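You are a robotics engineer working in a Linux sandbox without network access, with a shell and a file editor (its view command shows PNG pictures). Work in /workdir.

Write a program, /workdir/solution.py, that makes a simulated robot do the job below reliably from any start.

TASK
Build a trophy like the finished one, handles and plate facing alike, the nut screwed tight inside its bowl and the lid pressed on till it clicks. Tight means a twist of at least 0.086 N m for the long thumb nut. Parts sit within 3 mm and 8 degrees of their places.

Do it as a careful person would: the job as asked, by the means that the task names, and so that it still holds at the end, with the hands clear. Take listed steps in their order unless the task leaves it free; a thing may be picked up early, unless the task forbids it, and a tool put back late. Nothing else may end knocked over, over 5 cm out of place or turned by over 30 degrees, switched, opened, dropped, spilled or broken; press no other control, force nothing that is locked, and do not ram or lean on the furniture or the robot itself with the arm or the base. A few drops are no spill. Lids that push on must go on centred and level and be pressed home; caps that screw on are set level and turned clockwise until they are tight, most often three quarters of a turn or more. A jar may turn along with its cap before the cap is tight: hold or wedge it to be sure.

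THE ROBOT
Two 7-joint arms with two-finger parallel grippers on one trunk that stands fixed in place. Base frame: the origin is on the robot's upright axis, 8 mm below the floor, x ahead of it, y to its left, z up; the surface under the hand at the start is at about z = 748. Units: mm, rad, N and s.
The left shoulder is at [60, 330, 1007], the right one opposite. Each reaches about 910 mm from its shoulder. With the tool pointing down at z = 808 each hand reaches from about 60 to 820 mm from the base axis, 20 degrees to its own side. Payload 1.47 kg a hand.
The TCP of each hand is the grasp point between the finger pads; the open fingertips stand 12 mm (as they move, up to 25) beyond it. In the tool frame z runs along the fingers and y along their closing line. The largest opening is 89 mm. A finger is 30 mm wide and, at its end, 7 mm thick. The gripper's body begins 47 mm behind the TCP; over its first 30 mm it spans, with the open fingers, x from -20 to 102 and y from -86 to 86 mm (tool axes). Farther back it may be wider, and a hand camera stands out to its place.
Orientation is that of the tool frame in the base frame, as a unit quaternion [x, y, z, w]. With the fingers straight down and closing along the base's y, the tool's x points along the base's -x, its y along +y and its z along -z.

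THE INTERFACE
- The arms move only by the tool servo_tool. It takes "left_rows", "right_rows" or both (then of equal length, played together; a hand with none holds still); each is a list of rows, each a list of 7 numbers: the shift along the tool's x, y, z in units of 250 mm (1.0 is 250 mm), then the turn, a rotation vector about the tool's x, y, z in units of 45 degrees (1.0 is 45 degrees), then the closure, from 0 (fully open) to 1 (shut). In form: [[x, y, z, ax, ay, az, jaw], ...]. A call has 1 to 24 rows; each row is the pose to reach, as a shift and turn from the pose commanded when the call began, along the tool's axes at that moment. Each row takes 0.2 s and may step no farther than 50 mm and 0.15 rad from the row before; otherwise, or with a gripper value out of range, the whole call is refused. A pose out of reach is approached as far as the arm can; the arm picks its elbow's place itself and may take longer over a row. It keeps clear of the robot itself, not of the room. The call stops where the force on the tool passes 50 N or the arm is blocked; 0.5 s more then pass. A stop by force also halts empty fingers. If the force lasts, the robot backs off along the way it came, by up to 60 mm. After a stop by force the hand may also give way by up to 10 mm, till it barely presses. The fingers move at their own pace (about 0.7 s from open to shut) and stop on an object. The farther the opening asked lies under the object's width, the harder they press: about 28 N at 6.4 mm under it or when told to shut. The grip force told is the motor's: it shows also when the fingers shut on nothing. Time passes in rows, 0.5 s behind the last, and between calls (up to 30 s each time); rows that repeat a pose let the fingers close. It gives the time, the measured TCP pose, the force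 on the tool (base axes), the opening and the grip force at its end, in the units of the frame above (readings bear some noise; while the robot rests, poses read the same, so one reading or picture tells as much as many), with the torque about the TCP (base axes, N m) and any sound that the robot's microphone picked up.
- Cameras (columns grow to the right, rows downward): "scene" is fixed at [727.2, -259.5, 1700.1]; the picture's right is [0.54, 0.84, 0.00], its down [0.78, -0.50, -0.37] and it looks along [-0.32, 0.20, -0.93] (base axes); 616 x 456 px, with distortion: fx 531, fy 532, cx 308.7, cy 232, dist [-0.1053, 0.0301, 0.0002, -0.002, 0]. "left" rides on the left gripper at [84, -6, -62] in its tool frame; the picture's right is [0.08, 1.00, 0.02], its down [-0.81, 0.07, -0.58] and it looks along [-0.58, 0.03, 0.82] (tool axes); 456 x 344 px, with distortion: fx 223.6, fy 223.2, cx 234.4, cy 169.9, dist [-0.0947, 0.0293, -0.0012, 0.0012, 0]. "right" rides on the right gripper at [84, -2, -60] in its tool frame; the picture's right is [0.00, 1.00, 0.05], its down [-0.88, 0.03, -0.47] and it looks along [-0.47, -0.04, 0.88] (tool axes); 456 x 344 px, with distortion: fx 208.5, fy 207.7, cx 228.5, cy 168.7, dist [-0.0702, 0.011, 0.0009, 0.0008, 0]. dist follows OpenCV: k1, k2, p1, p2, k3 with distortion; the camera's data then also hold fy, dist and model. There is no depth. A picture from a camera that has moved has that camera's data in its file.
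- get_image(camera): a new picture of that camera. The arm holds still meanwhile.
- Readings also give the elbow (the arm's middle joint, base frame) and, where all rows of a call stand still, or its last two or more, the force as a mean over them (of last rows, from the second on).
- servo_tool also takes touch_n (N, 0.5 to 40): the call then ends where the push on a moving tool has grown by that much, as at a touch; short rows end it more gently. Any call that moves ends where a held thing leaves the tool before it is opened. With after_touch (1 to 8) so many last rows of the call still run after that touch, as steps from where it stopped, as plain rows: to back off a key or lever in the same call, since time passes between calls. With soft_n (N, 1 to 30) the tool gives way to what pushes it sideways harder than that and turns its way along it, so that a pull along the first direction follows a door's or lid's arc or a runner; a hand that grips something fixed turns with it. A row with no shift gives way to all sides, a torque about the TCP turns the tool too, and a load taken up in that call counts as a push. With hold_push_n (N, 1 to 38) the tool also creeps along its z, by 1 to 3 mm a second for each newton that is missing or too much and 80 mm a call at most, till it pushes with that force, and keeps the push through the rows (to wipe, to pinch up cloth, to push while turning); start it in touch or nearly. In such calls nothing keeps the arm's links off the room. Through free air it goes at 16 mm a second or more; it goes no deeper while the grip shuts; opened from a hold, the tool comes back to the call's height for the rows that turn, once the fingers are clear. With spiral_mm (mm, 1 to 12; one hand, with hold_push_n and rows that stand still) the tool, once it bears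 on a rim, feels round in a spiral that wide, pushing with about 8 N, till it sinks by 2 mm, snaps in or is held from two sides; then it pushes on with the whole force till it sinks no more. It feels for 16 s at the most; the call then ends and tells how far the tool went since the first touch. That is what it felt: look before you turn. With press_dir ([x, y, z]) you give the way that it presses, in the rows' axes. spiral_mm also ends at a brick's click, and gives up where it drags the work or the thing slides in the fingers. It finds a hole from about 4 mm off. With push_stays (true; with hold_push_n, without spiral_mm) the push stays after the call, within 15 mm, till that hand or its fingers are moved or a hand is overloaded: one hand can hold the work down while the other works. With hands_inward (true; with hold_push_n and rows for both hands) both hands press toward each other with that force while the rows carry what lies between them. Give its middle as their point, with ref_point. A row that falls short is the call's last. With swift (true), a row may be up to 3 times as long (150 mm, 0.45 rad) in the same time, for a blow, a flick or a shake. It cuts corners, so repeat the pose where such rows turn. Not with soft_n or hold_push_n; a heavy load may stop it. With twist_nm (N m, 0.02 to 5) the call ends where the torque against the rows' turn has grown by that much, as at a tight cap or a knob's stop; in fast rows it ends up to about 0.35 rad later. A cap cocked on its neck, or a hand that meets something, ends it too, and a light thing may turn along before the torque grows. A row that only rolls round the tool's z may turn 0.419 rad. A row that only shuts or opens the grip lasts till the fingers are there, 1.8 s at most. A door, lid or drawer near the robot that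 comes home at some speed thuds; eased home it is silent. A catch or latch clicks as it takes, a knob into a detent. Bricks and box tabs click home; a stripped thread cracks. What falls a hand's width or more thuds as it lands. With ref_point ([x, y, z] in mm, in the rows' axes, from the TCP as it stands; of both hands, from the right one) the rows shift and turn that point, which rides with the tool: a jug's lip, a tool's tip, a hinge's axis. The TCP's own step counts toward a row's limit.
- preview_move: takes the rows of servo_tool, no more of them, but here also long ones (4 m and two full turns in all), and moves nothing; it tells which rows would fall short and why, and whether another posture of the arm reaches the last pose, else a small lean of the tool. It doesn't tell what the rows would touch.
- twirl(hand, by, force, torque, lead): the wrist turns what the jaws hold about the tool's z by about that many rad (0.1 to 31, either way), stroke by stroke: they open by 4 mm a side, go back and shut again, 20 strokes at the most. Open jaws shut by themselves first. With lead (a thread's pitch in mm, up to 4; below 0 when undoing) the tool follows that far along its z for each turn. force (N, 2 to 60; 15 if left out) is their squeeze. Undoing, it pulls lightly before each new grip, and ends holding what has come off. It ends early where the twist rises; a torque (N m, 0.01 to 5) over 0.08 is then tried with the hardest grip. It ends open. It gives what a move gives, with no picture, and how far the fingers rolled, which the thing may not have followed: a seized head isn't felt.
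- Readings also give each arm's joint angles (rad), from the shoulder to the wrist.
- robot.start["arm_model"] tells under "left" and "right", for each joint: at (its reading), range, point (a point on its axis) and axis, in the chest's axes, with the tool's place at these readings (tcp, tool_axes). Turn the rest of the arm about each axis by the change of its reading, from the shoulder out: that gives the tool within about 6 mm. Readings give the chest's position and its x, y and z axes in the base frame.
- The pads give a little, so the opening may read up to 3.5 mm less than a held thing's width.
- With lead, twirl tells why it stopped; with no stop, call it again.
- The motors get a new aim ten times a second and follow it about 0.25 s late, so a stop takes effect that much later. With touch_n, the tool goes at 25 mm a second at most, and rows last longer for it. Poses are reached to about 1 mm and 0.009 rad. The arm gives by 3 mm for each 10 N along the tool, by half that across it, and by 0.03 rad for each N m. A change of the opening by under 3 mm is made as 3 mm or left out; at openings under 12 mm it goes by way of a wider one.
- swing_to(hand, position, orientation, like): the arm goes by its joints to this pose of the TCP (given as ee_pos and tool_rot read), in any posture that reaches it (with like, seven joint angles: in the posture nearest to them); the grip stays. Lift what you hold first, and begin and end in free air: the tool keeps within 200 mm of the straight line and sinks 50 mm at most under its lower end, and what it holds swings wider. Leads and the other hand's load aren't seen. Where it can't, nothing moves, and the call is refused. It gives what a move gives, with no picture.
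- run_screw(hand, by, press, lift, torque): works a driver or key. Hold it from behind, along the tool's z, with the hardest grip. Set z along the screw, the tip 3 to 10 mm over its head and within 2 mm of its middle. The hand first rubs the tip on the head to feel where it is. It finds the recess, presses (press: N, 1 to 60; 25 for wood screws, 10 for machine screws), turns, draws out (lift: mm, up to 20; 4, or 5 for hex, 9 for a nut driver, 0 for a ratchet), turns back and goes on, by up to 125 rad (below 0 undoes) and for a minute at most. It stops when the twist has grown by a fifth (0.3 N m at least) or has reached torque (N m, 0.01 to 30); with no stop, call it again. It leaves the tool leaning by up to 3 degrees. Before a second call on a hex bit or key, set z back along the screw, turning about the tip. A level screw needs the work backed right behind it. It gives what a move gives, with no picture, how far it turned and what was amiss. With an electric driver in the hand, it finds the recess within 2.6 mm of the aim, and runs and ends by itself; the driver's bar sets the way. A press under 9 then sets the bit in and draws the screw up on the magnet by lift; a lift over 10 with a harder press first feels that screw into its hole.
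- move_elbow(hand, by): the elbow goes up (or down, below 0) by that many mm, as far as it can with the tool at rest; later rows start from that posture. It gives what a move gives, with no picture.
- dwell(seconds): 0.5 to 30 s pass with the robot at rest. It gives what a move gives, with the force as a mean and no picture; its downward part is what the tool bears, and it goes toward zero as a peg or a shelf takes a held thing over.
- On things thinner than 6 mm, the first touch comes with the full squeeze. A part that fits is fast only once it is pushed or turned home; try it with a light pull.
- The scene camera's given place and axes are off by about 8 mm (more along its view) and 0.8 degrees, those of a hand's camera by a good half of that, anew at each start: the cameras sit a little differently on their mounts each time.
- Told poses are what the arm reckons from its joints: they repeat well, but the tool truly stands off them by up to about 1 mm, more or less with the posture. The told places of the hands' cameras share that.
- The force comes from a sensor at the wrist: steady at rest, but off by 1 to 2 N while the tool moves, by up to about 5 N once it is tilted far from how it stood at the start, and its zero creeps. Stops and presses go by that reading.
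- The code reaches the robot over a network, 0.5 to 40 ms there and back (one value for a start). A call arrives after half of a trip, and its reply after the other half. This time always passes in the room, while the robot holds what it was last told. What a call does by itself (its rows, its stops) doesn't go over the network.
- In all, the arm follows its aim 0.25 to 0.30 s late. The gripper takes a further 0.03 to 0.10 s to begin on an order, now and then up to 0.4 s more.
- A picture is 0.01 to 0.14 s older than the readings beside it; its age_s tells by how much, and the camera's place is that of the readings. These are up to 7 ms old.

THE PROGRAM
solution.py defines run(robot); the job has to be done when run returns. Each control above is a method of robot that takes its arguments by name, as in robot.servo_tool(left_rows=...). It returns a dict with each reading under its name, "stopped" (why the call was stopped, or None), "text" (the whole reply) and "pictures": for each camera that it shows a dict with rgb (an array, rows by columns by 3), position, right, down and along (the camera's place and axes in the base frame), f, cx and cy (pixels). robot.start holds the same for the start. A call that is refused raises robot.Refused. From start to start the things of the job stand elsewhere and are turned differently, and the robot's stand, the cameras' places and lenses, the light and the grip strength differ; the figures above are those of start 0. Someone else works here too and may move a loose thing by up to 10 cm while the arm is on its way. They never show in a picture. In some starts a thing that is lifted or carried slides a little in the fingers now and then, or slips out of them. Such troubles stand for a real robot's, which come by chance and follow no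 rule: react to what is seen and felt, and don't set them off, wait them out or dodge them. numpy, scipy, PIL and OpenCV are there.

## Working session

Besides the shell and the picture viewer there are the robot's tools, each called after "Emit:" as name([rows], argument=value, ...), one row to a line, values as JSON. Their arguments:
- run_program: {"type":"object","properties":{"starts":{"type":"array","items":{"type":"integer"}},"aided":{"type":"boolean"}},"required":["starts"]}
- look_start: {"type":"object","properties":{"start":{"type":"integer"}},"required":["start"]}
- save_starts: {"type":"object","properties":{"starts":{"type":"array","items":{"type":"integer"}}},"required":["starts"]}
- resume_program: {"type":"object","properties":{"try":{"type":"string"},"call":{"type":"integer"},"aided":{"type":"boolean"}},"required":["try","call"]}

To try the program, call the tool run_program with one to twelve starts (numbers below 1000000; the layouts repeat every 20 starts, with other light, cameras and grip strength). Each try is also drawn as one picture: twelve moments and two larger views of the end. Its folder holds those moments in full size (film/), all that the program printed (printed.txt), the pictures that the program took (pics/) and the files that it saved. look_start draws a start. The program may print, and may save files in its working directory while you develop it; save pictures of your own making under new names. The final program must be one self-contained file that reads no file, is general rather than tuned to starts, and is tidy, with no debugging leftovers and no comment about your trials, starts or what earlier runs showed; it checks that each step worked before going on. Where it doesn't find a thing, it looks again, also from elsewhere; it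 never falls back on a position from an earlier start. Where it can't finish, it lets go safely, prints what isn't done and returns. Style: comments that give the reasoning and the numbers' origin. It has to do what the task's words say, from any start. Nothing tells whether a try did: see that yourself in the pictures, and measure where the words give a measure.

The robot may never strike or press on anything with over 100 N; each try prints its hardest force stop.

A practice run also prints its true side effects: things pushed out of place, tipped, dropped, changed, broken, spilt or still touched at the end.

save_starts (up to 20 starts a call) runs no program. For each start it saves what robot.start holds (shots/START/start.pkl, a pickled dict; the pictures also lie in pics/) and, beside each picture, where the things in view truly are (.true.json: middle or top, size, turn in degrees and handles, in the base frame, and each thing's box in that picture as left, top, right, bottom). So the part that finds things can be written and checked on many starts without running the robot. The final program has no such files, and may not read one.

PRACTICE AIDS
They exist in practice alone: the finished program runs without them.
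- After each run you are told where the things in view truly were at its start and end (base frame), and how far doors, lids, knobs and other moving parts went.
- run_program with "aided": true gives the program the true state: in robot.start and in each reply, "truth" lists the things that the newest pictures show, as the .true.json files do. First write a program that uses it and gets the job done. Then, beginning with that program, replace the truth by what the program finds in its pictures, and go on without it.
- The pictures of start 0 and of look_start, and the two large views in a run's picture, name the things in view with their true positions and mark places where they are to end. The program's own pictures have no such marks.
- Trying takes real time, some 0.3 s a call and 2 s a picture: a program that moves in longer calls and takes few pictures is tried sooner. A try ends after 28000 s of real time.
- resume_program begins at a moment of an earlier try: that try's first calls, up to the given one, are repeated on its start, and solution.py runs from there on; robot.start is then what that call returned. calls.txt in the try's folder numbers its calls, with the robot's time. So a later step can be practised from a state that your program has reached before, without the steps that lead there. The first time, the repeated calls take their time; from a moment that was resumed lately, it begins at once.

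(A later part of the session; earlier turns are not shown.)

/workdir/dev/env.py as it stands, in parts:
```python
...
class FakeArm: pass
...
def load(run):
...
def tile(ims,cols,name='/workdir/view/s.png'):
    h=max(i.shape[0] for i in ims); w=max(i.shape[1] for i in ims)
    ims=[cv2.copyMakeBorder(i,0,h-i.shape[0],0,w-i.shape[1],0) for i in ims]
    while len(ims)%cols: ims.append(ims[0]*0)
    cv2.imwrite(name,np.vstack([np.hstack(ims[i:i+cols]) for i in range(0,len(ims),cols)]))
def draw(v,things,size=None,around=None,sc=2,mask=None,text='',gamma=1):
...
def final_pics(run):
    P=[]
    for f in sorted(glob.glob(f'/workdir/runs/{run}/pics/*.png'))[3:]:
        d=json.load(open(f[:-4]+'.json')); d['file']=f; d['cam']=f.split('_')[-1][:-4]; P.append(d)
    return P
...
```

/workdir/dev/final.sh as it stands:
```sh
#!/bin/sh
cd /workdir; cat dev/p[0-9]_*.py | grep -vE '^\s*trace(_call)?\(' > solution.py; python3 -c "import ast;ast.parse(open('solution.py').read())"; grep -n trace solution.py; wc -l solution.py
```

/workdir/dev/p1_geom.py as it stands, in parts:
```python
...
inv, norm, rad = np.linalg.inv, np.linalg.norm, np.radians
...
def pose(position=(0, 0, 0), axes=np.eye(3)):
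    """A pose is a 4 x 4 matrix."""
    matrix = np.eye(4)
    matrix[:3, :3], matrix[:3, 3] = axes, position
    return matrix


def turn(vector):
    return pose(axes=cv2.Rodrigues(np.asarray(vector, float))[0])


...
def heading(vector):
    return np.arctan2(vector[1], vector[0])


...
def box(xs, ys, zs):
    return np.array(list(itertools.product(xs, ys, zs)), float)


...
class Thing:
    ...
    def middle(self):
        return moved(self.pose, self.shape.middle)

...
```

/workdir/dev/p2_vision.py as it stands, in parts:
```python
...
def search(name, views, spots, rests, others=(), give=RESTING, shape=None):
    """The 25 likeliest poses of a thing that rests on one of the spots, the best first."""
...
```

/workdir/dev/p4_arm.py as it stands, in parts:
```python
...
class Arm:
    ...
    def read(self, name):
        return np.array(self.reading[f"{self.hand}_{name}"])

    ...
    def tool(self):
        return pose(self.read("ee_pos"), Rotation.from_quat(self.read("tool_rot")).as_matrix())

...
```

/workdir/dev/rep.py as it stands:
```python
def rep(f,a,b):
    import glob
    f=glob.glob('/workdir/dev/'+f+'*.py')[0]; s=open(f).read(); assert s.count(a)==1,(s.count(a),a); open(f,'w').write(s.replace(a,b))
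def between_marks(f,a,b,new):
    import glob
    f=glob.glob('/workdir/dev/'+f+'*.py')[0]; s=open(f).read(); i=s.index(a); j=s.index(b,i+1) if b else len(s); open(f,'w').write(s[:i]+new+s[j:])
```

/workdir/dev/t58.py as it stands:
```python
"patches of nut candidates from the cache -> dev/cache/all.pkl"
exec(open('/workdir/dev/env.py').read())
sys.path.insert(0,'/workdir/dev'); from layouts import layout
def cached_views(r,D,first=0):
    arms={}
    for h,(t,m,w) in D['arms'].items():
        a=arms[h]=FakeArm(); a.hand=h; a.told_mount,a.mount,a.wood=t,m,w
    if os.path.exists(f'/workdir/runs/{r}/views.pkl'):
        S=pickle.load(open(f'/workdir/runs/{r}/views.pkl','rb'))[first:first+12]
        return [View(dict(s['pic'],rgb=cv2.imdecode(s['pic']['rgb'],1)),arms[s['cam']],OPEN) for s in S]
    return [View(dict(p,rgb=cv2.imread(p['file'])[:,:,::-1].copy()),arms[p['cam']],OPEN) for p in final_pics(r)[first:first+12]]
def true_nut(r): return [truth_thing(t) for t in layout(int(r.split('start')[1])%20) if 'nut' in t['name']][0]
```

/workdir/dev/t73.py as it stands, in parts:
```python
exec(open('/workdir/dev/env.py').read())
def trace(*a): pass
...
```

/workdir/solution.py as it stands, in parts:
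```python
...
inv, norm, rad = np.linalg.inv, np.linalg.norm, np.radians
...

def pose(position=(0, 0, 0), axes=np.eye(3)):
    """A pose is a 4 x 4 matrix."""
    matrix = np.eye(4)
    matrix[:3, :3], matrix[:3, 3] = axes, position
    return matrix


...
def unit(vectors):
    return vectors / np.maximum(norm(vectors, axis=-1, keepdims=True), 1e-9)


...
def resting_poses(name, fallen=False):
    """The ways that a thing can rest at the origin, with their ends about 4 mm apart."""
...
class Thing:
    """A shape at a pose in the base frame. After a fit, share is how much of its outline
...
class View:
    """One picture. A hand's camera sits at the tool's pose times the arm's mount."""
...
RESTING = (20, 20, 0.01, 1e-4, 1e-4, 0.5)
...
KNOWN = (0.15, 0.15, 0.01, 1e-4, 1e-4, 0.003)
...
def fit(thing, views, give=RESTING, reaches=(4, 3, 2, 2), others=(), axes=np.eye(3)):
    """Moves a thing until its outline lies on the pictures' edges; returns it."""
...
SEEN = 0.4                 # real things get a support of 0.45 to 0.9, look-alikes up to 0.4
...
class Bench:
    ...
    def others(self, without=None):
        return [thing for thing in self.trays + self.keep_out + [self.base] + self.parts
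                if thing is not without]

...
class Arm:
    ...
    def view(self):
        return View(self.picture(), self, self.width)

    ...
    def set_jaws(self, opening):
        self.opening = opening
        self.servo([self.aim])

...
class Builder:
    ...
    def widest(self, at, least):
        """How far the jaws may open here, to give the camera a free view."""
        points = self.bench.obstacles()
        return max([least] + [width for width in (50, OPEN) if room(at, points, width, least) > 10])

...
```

View /workdir/view/s.png

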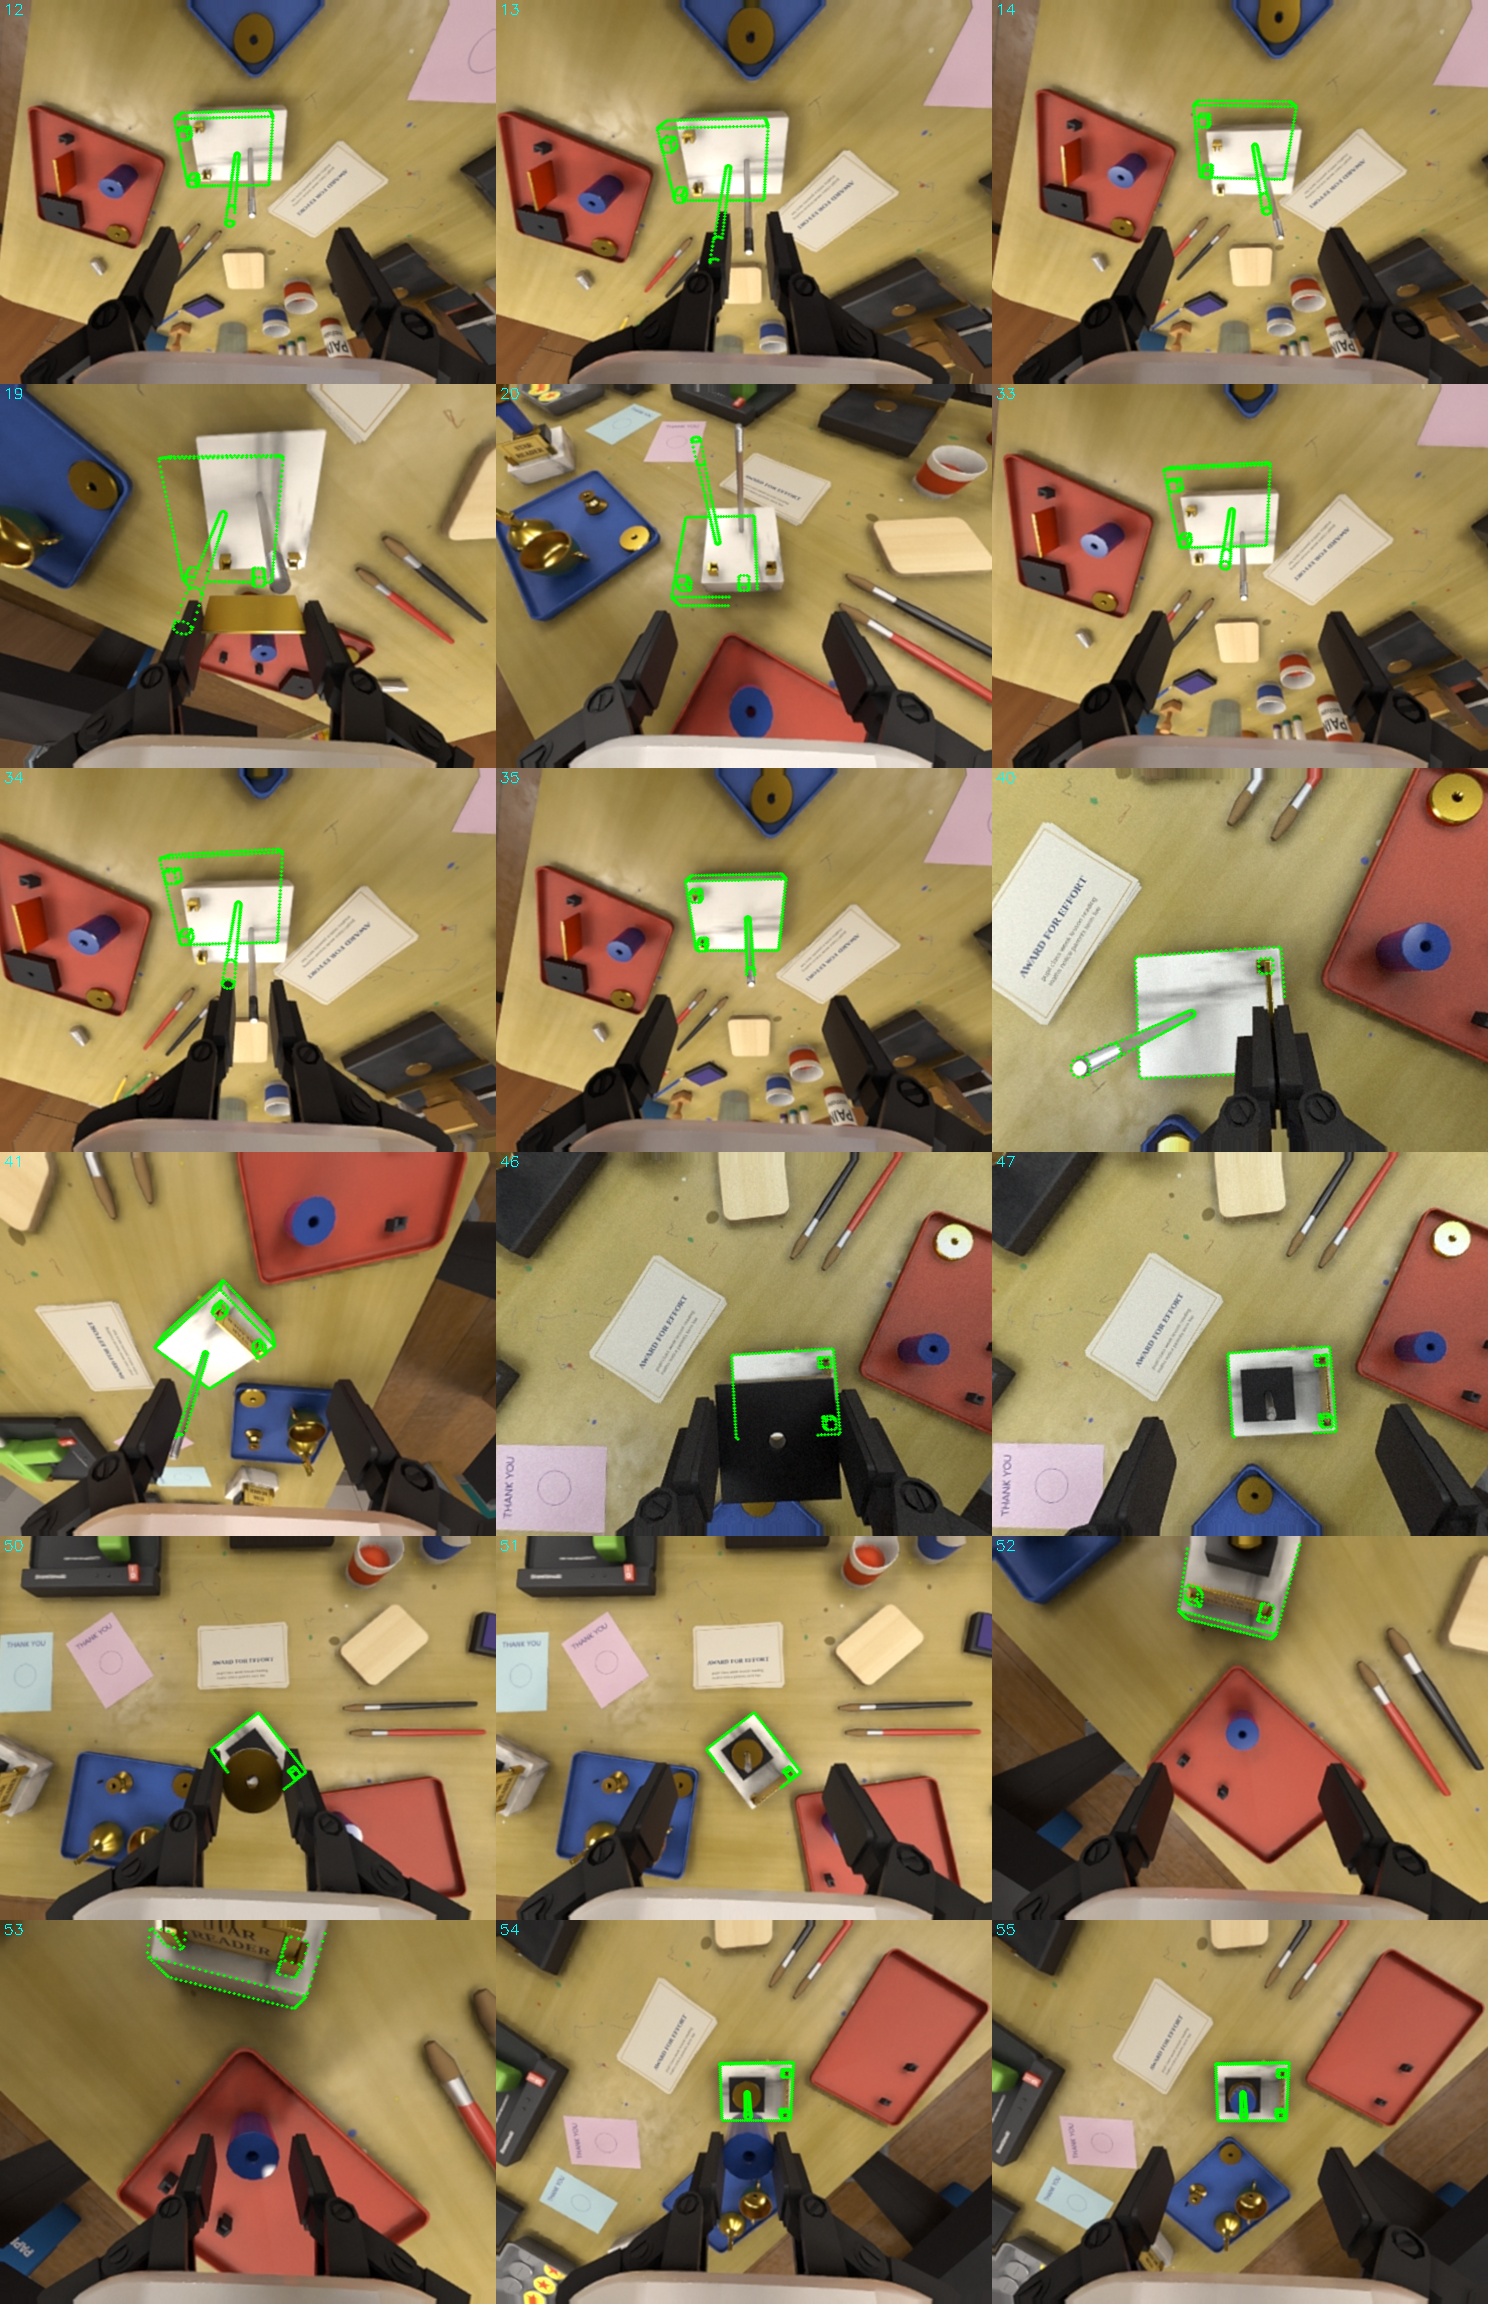

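```bash
cd /workdir; export OMP_NUM_THREADS=1 OPENBLAS_NUM_THREADS=1
cat > dev/t74.py <<'E'
exec(open('/workdir/dev/t58.py').read())
def trace(*a): pass
r='046_start418'; D=pickle.load(open(f'/workdir/dev/cache/x{r}.pkl','rb')); V=cached_views(r,D,12); P=final_pics(r)
steps=np.arange(-45.,46,1.5); ims=[]
for i,v in enumerate(V[:9]):
    F=search('base',[v],np.array([695,-115,D['table']])+box(steps,steps,(0,)),[turn(rad(a)*Z) for a in range(-80,-40,3)])
    print(12+i,P[12+i]['file'][-14:],v.tool[:3,3],[(f.middle[:2],round(np.degrees(heading(f.pose[:3,0]))),round(float(f.support),2)) for f in F[:1]]); ims.append(draw(v,F[:1],sc=0.8,text=str(12+i)))
tile(ims[2:8],3)
E
python3 dev/t74.py; sed -n 28,72p runs/046_start418/calls.txt | tr '\n' ';'
```

```text
12 /036_right.png [706.68 -86.47 914.81] [(array([694.83, -93.78]), -59, 0.71)]
13 /040_right.png [706.36 -86.15 884.43] [(array([694.66, -93.8 ]), -59, 0.7)]
14 /050_right.png [ 689.13 -117.14  914.35] [(array([ 711.4 , -128.27]), -59, 0.67)]
15 /055_right.png [ 502.36 -259.5   826.35] []
16 s/062_left.png [ 482.75 -240.78  864.33] [(array([ 711.69, -129.44]), -60, 0.54)]
17 /068_right.png [ 503.28 -249.41  845.17] []
18 /072_right.png [ 503.06 -248.81  775.6 ] []
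19 /078_right.png [ 669.81 -144.77  852.81] [(array([ 711.41, -128.62]), -59, 0.55)]
20 /093_right.png [ 606.69 -196.31  839.95] [(array([ 712.58, -127.34]), -59, 0.69)]
28 79.6 s servo_tool;29 79.6 s get_image;30 81.2 s servo_tool;31 83.4 s servo_tool;32 83.4 s get_image;33 84.8 s servo_tool;34 86.1 s servo_tool;35 90.3 s servo_tool;36 91.6 s servo_tool;37 93.4 s servo_tool;38 94.5 s servo_tool;39 95.9 s servo_tool;40 95.9 s get_image;41 98.3 s servo_tool;42 101.9 s swing_to;43 103.8 s servo_tool;44 103.9 s get_image;45 105.6 s servo_tool;46 107.4 s swing_to;47 111.2 s swing_to;48 113.8 s servo_tool;49 113.8 s get_image;50 116.5 s servo_tool;51 119.5 s swing_to;52 122.0 s swing_to;53 124.7 s servo_tool;54 124.7 s get_image;55 125.9 s servo_tool;56 130.0 s servo_tool;57 130.0 s get_image;58 131.6 s servo_tool;59 132.9 s servo_tool;60 134.3 s servo_tool;61 138.2 s servo_tool;62 138.2 s get_image;63 139.1 s servo_tool;64 141.6 s servo_tool;65 145.6 s servo_tool;66 150.2 s servo_tool;67 151.9 s servo_tool;68 153.0 s servo_tool;69 153.9 s servo_tool;70 155.5 s servo_tool;71 157.4 s servo_tool;72 160.3 s swing_to;
```

View /workdir/view/s.png

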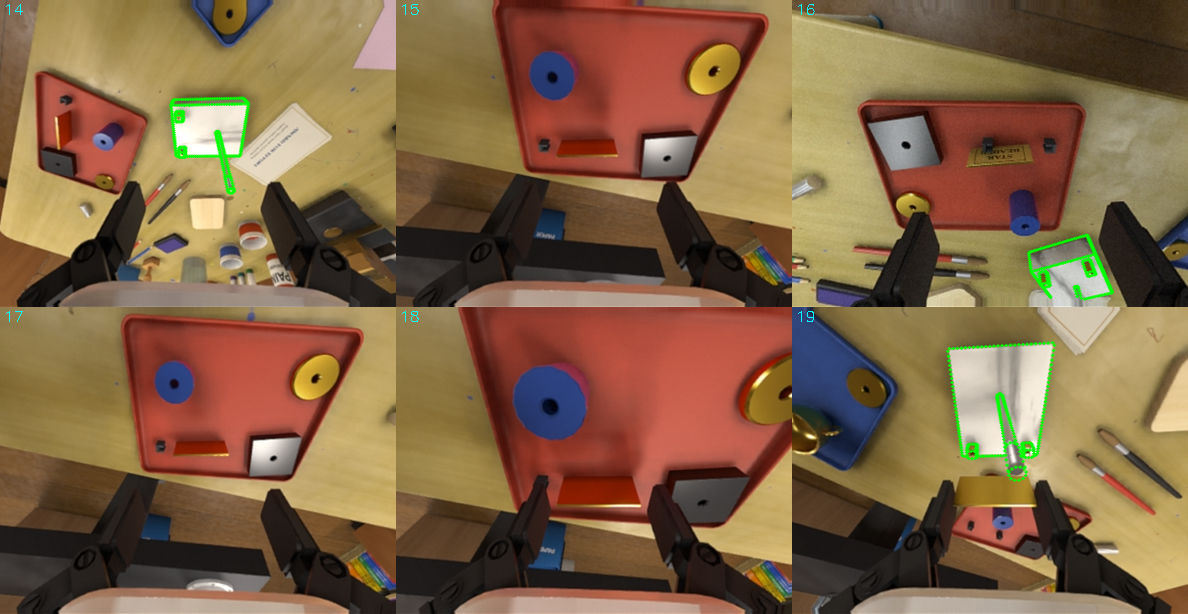

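```bash
cd /workdir; export OMP_NUM_THREADS=1 OPENBLAS_NUM_THREADS=1
cat > dev/t75.py <<'E'
exec(open('/workdir/dev/t58.py').read())
def trace(*a): pass
r='046_start418'; D=pickle.load(open(f'/workdir/dev/cache/x{r}.pkl','rb')); V=cached_views(r,D,12)
O=[Thing(a,b) for a,b,c in D['things'] if a!='base']; s=lambda f:(f.middle[:2],round(np.degrees(heading(f.pose[:3,0])),1),round(float(f.support),2))
steps=np.arange(-30.,31,1.5); c=np.array([694.7,-93.8,D['table']])+(V[2].tool-V[1].tool)[:3,3]*(1,1,0); print(c)
F=search('base',[V[2]],c+box(steps,steps,(0,)),resting_poses('base'),O); print([s(f) for f in F[:4]])
for v in (V[7],V[8]): print(s(fit(copy.copy(F[0]), [v], RESTING, (8, 6, 6, 4, 3, 2, 2))),s(fit(copy.copy(F[0]), [v], KNOWN, (6, 4, 3, 2, 2))))
E
python3 dev/t75.py | sed 's/np.float64//g'; ls runs/046_start418/film; grep -n "def shut_on" -A14 solution.py | cut -d- -f2-;  grep -n "def let_go" -A14 solution.py | cut -d- -f2-; ls runs/046_start418/pics | sed -n 28,44p | tr '\n' ' '
```

```text
[ 677.48 -124.79  730.88]
[(array([ 706.73, -123.03]), (-59.7), 0.48), (array([ 708.23, -142.22]), (30.3), 0.29), (array([ 704.62, -135.65]), (-149.1), 0.28), (array([ 704.13, -114.54]), (-61.6), 0.26)]
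(array([ 708.45, -123.86]), (-59.1), 0.3) (array([ 707.58, -122.75]), (-59.6), 0.18)
(array([ 710.38, -123.05]), (-60.8), 0.29) (array([ 707.47, -123.14]), (-60.0), 0.25)
00_0s.png
01_29s.png
02_96s.png
03_122s.png
04_154s.png
05_196s.png
06_316s.png
07_397s.png
08_494s.png
09_612s.png
10_905s.png
11_1036s.png
1539:    def shut_on(self, part, arm, width):
        opening = arm.opening
        arm.set_jaws(0)
        if arm.width > width + 4:
            self.bench.felt.append(arm.tips)
            arm.set_jaws(opening)
            raise Setback(f"the jaws met something beside the {part.name}")
        if arm.width < max(0.95 * width - 3.5, width / 2):     # the pads give by up to 3.5
            arm.set_jaws(opening)
            self.lose(part, "wasn't between the jaws")

    def pick(self, part, move, lift, views):
        self.grasp(part, move, lift, views)
        self.held = part, move, part.pose, lift
        move.arm.follow([raised(move.arm.aim, 15)], 5)         # slowly off a peg
1556:    def let_go(self, move, rise):
        move.arm.set_jaws(max(move.width + 8, 14))
        self.held, self.last_held = None, move.arm.aim @ inv(move.hold)
        move.arm.follow([raised(move.arm.aim, rise)], 15)

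    def set_down(self, part, move, rest, rise):
        move.arm.follow(carrying_way(self.bench, part, move, raised(rest @ move.hold, rise)), 30)
        move.arm.lower((rest @ move.hold)[2, 3] - 3, 3)
        part.pose = rest
        self.let_go(move, rise)

    def thread(self, part, move, place):
        """Carries the held part over its place, feels it onto the rod or into the slot,
        and lowers it until it bears."""
        arm, base = move.arm, self.bench.base
029_right.png 032_right.json 032_right.png 036_right.json 036_right.png 040_right.json 040_right.png 050_right.json 050_right.png 055_right.json 055_right.png 062_left.json 062_left.png 068_right.json 068_right.png 072_right.json 072_right.png 
```

```bash
cd /workdir; export OMP_NUM_THREADS=1 OPENBLAS_NUM_THREADS=1; grep -n "def find_again" -A12 dev/p6_task.py; grep -n "def slide_clear" -A18 solution.py | cut -d- -f2- | tail -11
cat > dev/t76.py <<'E'
exec(open('/workdir/dev/env.py').read())
ims=[]
for r,pt,m in (('046_start411',(601,-500,742),70),('046_start425',(449,353,741),45)):
    P=final_pics(r); n=0
    for i,p in enumerate(P):
        if norm(np.subtract(p['position'],pt))<235 and n<5 and np.dot(unit(np.subtract(pt,p['position'])),p['along'])>0.85:
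            a=FakeArm(); a.told_mount=a.mount=pose((84,0,-61)); p['rgb']=cv2.imread(p['file'])[:,:,::-1].copy(); n+=1
            ims.append(draw(View(p,a,89),[],size=280,around=pt+box((-m,m),(-m,m),(0,)),text=f'{r[-3:]} {i} '+os.path.basename(p['file'])))
tile(ims,5)
E
python3 dev/t76.py
```

```text
114:    def find_again(self, thing, arm, shift):
115-        """Finds a thing that this hand has just moved, within 30 mm of the expected shift."""
116-        arm.set_jaws(self.widest(arm.aim, arm.opening))
117-        steps = np.arange(-30.0, 31, 1.5)
118-        spots = thing.pose[:3, 3] + shift + box(steps, steps, (0,))
119-        found = search(thing.name, [arm.view()], spots, resting_poses(thing.name),
120-                       self.bench.others(thing), shape=thing.shape)
121-        if not found or found[0].support < SEEN:
122-            self.lose(thing, "was lost from sight")
123-        thing.pose = found[0].pose
124-
125-    def inspect(self, part):
126-        """Looks at both sides of the plate, or both ends of a lying nut, to tell its way round."""
        if -5.5 < arm.aim[2, 3] - at[2, 3] < 3:                # a hole takes 2 mm of the corner
            arm.push_down(5, between(arm.aim, pose(shift) @ arm.aim, 2))
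        arm.follow([raised(arm.aim, HOVER)], 20)
        self.find_again(part, arm, shift / 2)

    def hand_over(self, part, views, give, offered, take, rest):
        """One hand holds the part out, and the other takes it by its top and stands it up."""
        giver, taker, at = give.arm, take.arm, offered @ take.hold
        self.pick(part, give, HOVER, views)
        giver.follow(carrying_way(self.bench, part, give, offered @ give.hold), 30)
        empty = taker
```

View /workdir/view/s.png

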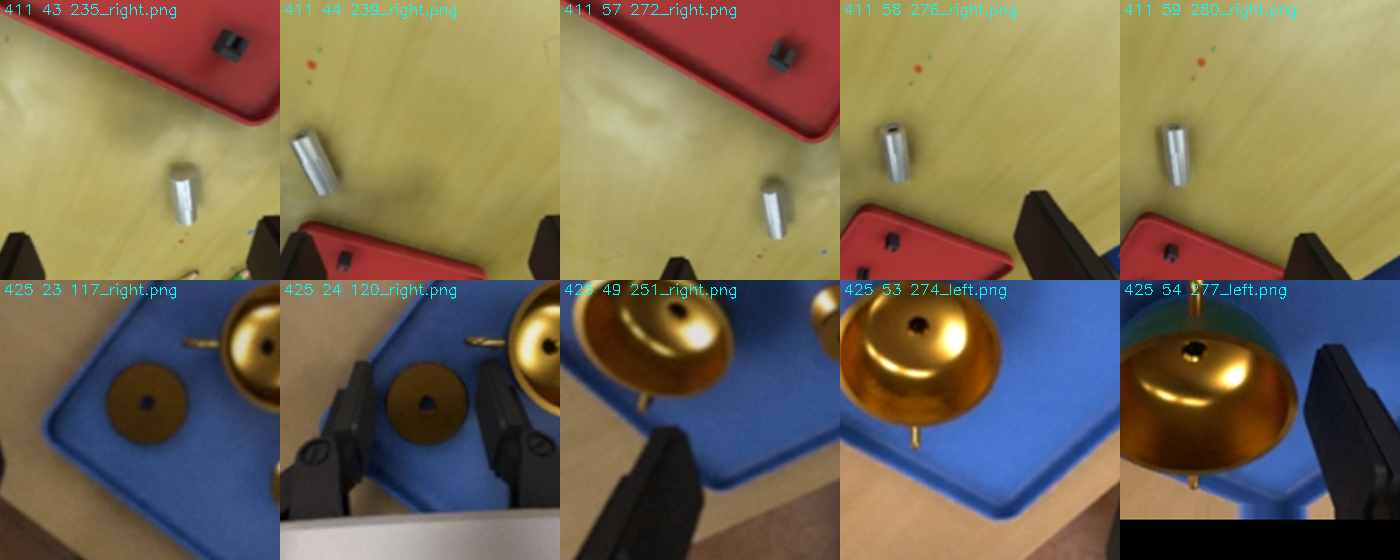

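```bash
cd /workdir; export OMP_NUM_THREADS=1 OPENBLAS_NUM_THREADS=1; python3 - <<'E'
import sys; sys.path.insert(0,'/workdir/dev')
from rep import rep
rep('p6','''        """Finds a thing that this hand has just moved, within 30 mm of the expected shift."""
        arm.set_jaws(self.widest(arm.aim, arm.opening))
        steps = np.arange(-30.0, 31, 1.5)
        spots = thing.pose[:3, 3] + shift + box(steps, steps, (0,))
        found = search(thing.name, [arm.view()], spots, resting_poses(thing.name),
                       self.bench.others(thing), shape=thing.shape)
        if not found or found[0].support < SEEN:
''','''        """Finds a thing that this hand has just moved, within 30 mm of the expected shift.
        The search goes wider than that, because a match at its border may be a partial one."""
        arm.set_jaws(self.widest(arm.aim, arm.opening))
        steps, expected = np.arange(-42.0, 43, 1.5), thing.pose[:3, 3] + shift
        found = search(thing.name, [arm.view()], expected + box(steps, steps, (0,)),
                       resting_poses(thing.name), self.bench.others(thing), shape=thing.shape)
        if not found or found[0].support < SEEN or norm(found[0].pose[:3, 3] - expected) > 30:
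''')
E
sh dev/final.sh; python3 dev/lint.py; awk 'length>100' solution.py; cp solution.py dev/solution_047.py; sed -n 1,30p solution.py; grep -n -i "truth\|open(\|imwrite\|pickle\|trace\|start [0-9]\|trial" solution.py
```

```text
1840 solution.py
unused global run
undefined? corner inner
undefined? corner outer
"""Builds the trophy: plate, plinth, collar, column, collar, stem, bowl, nut, lid.

Everything is found by fitting the outlines of known shapes to the edges in the hand
cameras' pictures, because polished metal has no steady colour. Each part is looked at
again before it is gripped, in the hand, and in its place. Units: mm, rad, N.
"""
import collections
import contextlib
import copy
import functools
import itertools

import cv2
import numpy as np
from scipy.ndimage import gaussian_filter1d
from scipy.spatial import ConvexHull
from scipy.spatial.transform import Rotation

# ------------------------------------------------------------------------- poses

inv, norm, rad = np.linalg.inv, np.linalg.norm, np.radians
X, Y, Z = np.eye(3)


def pose(position=(0, 0, 0), axes=np.eye(3)):
    """A pose is a 4 x 4 matrix."""
    matrix = np.eye(4)
    matrix[:3, :3], matrix[:3, 3] = axes, position
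    return matrix
```

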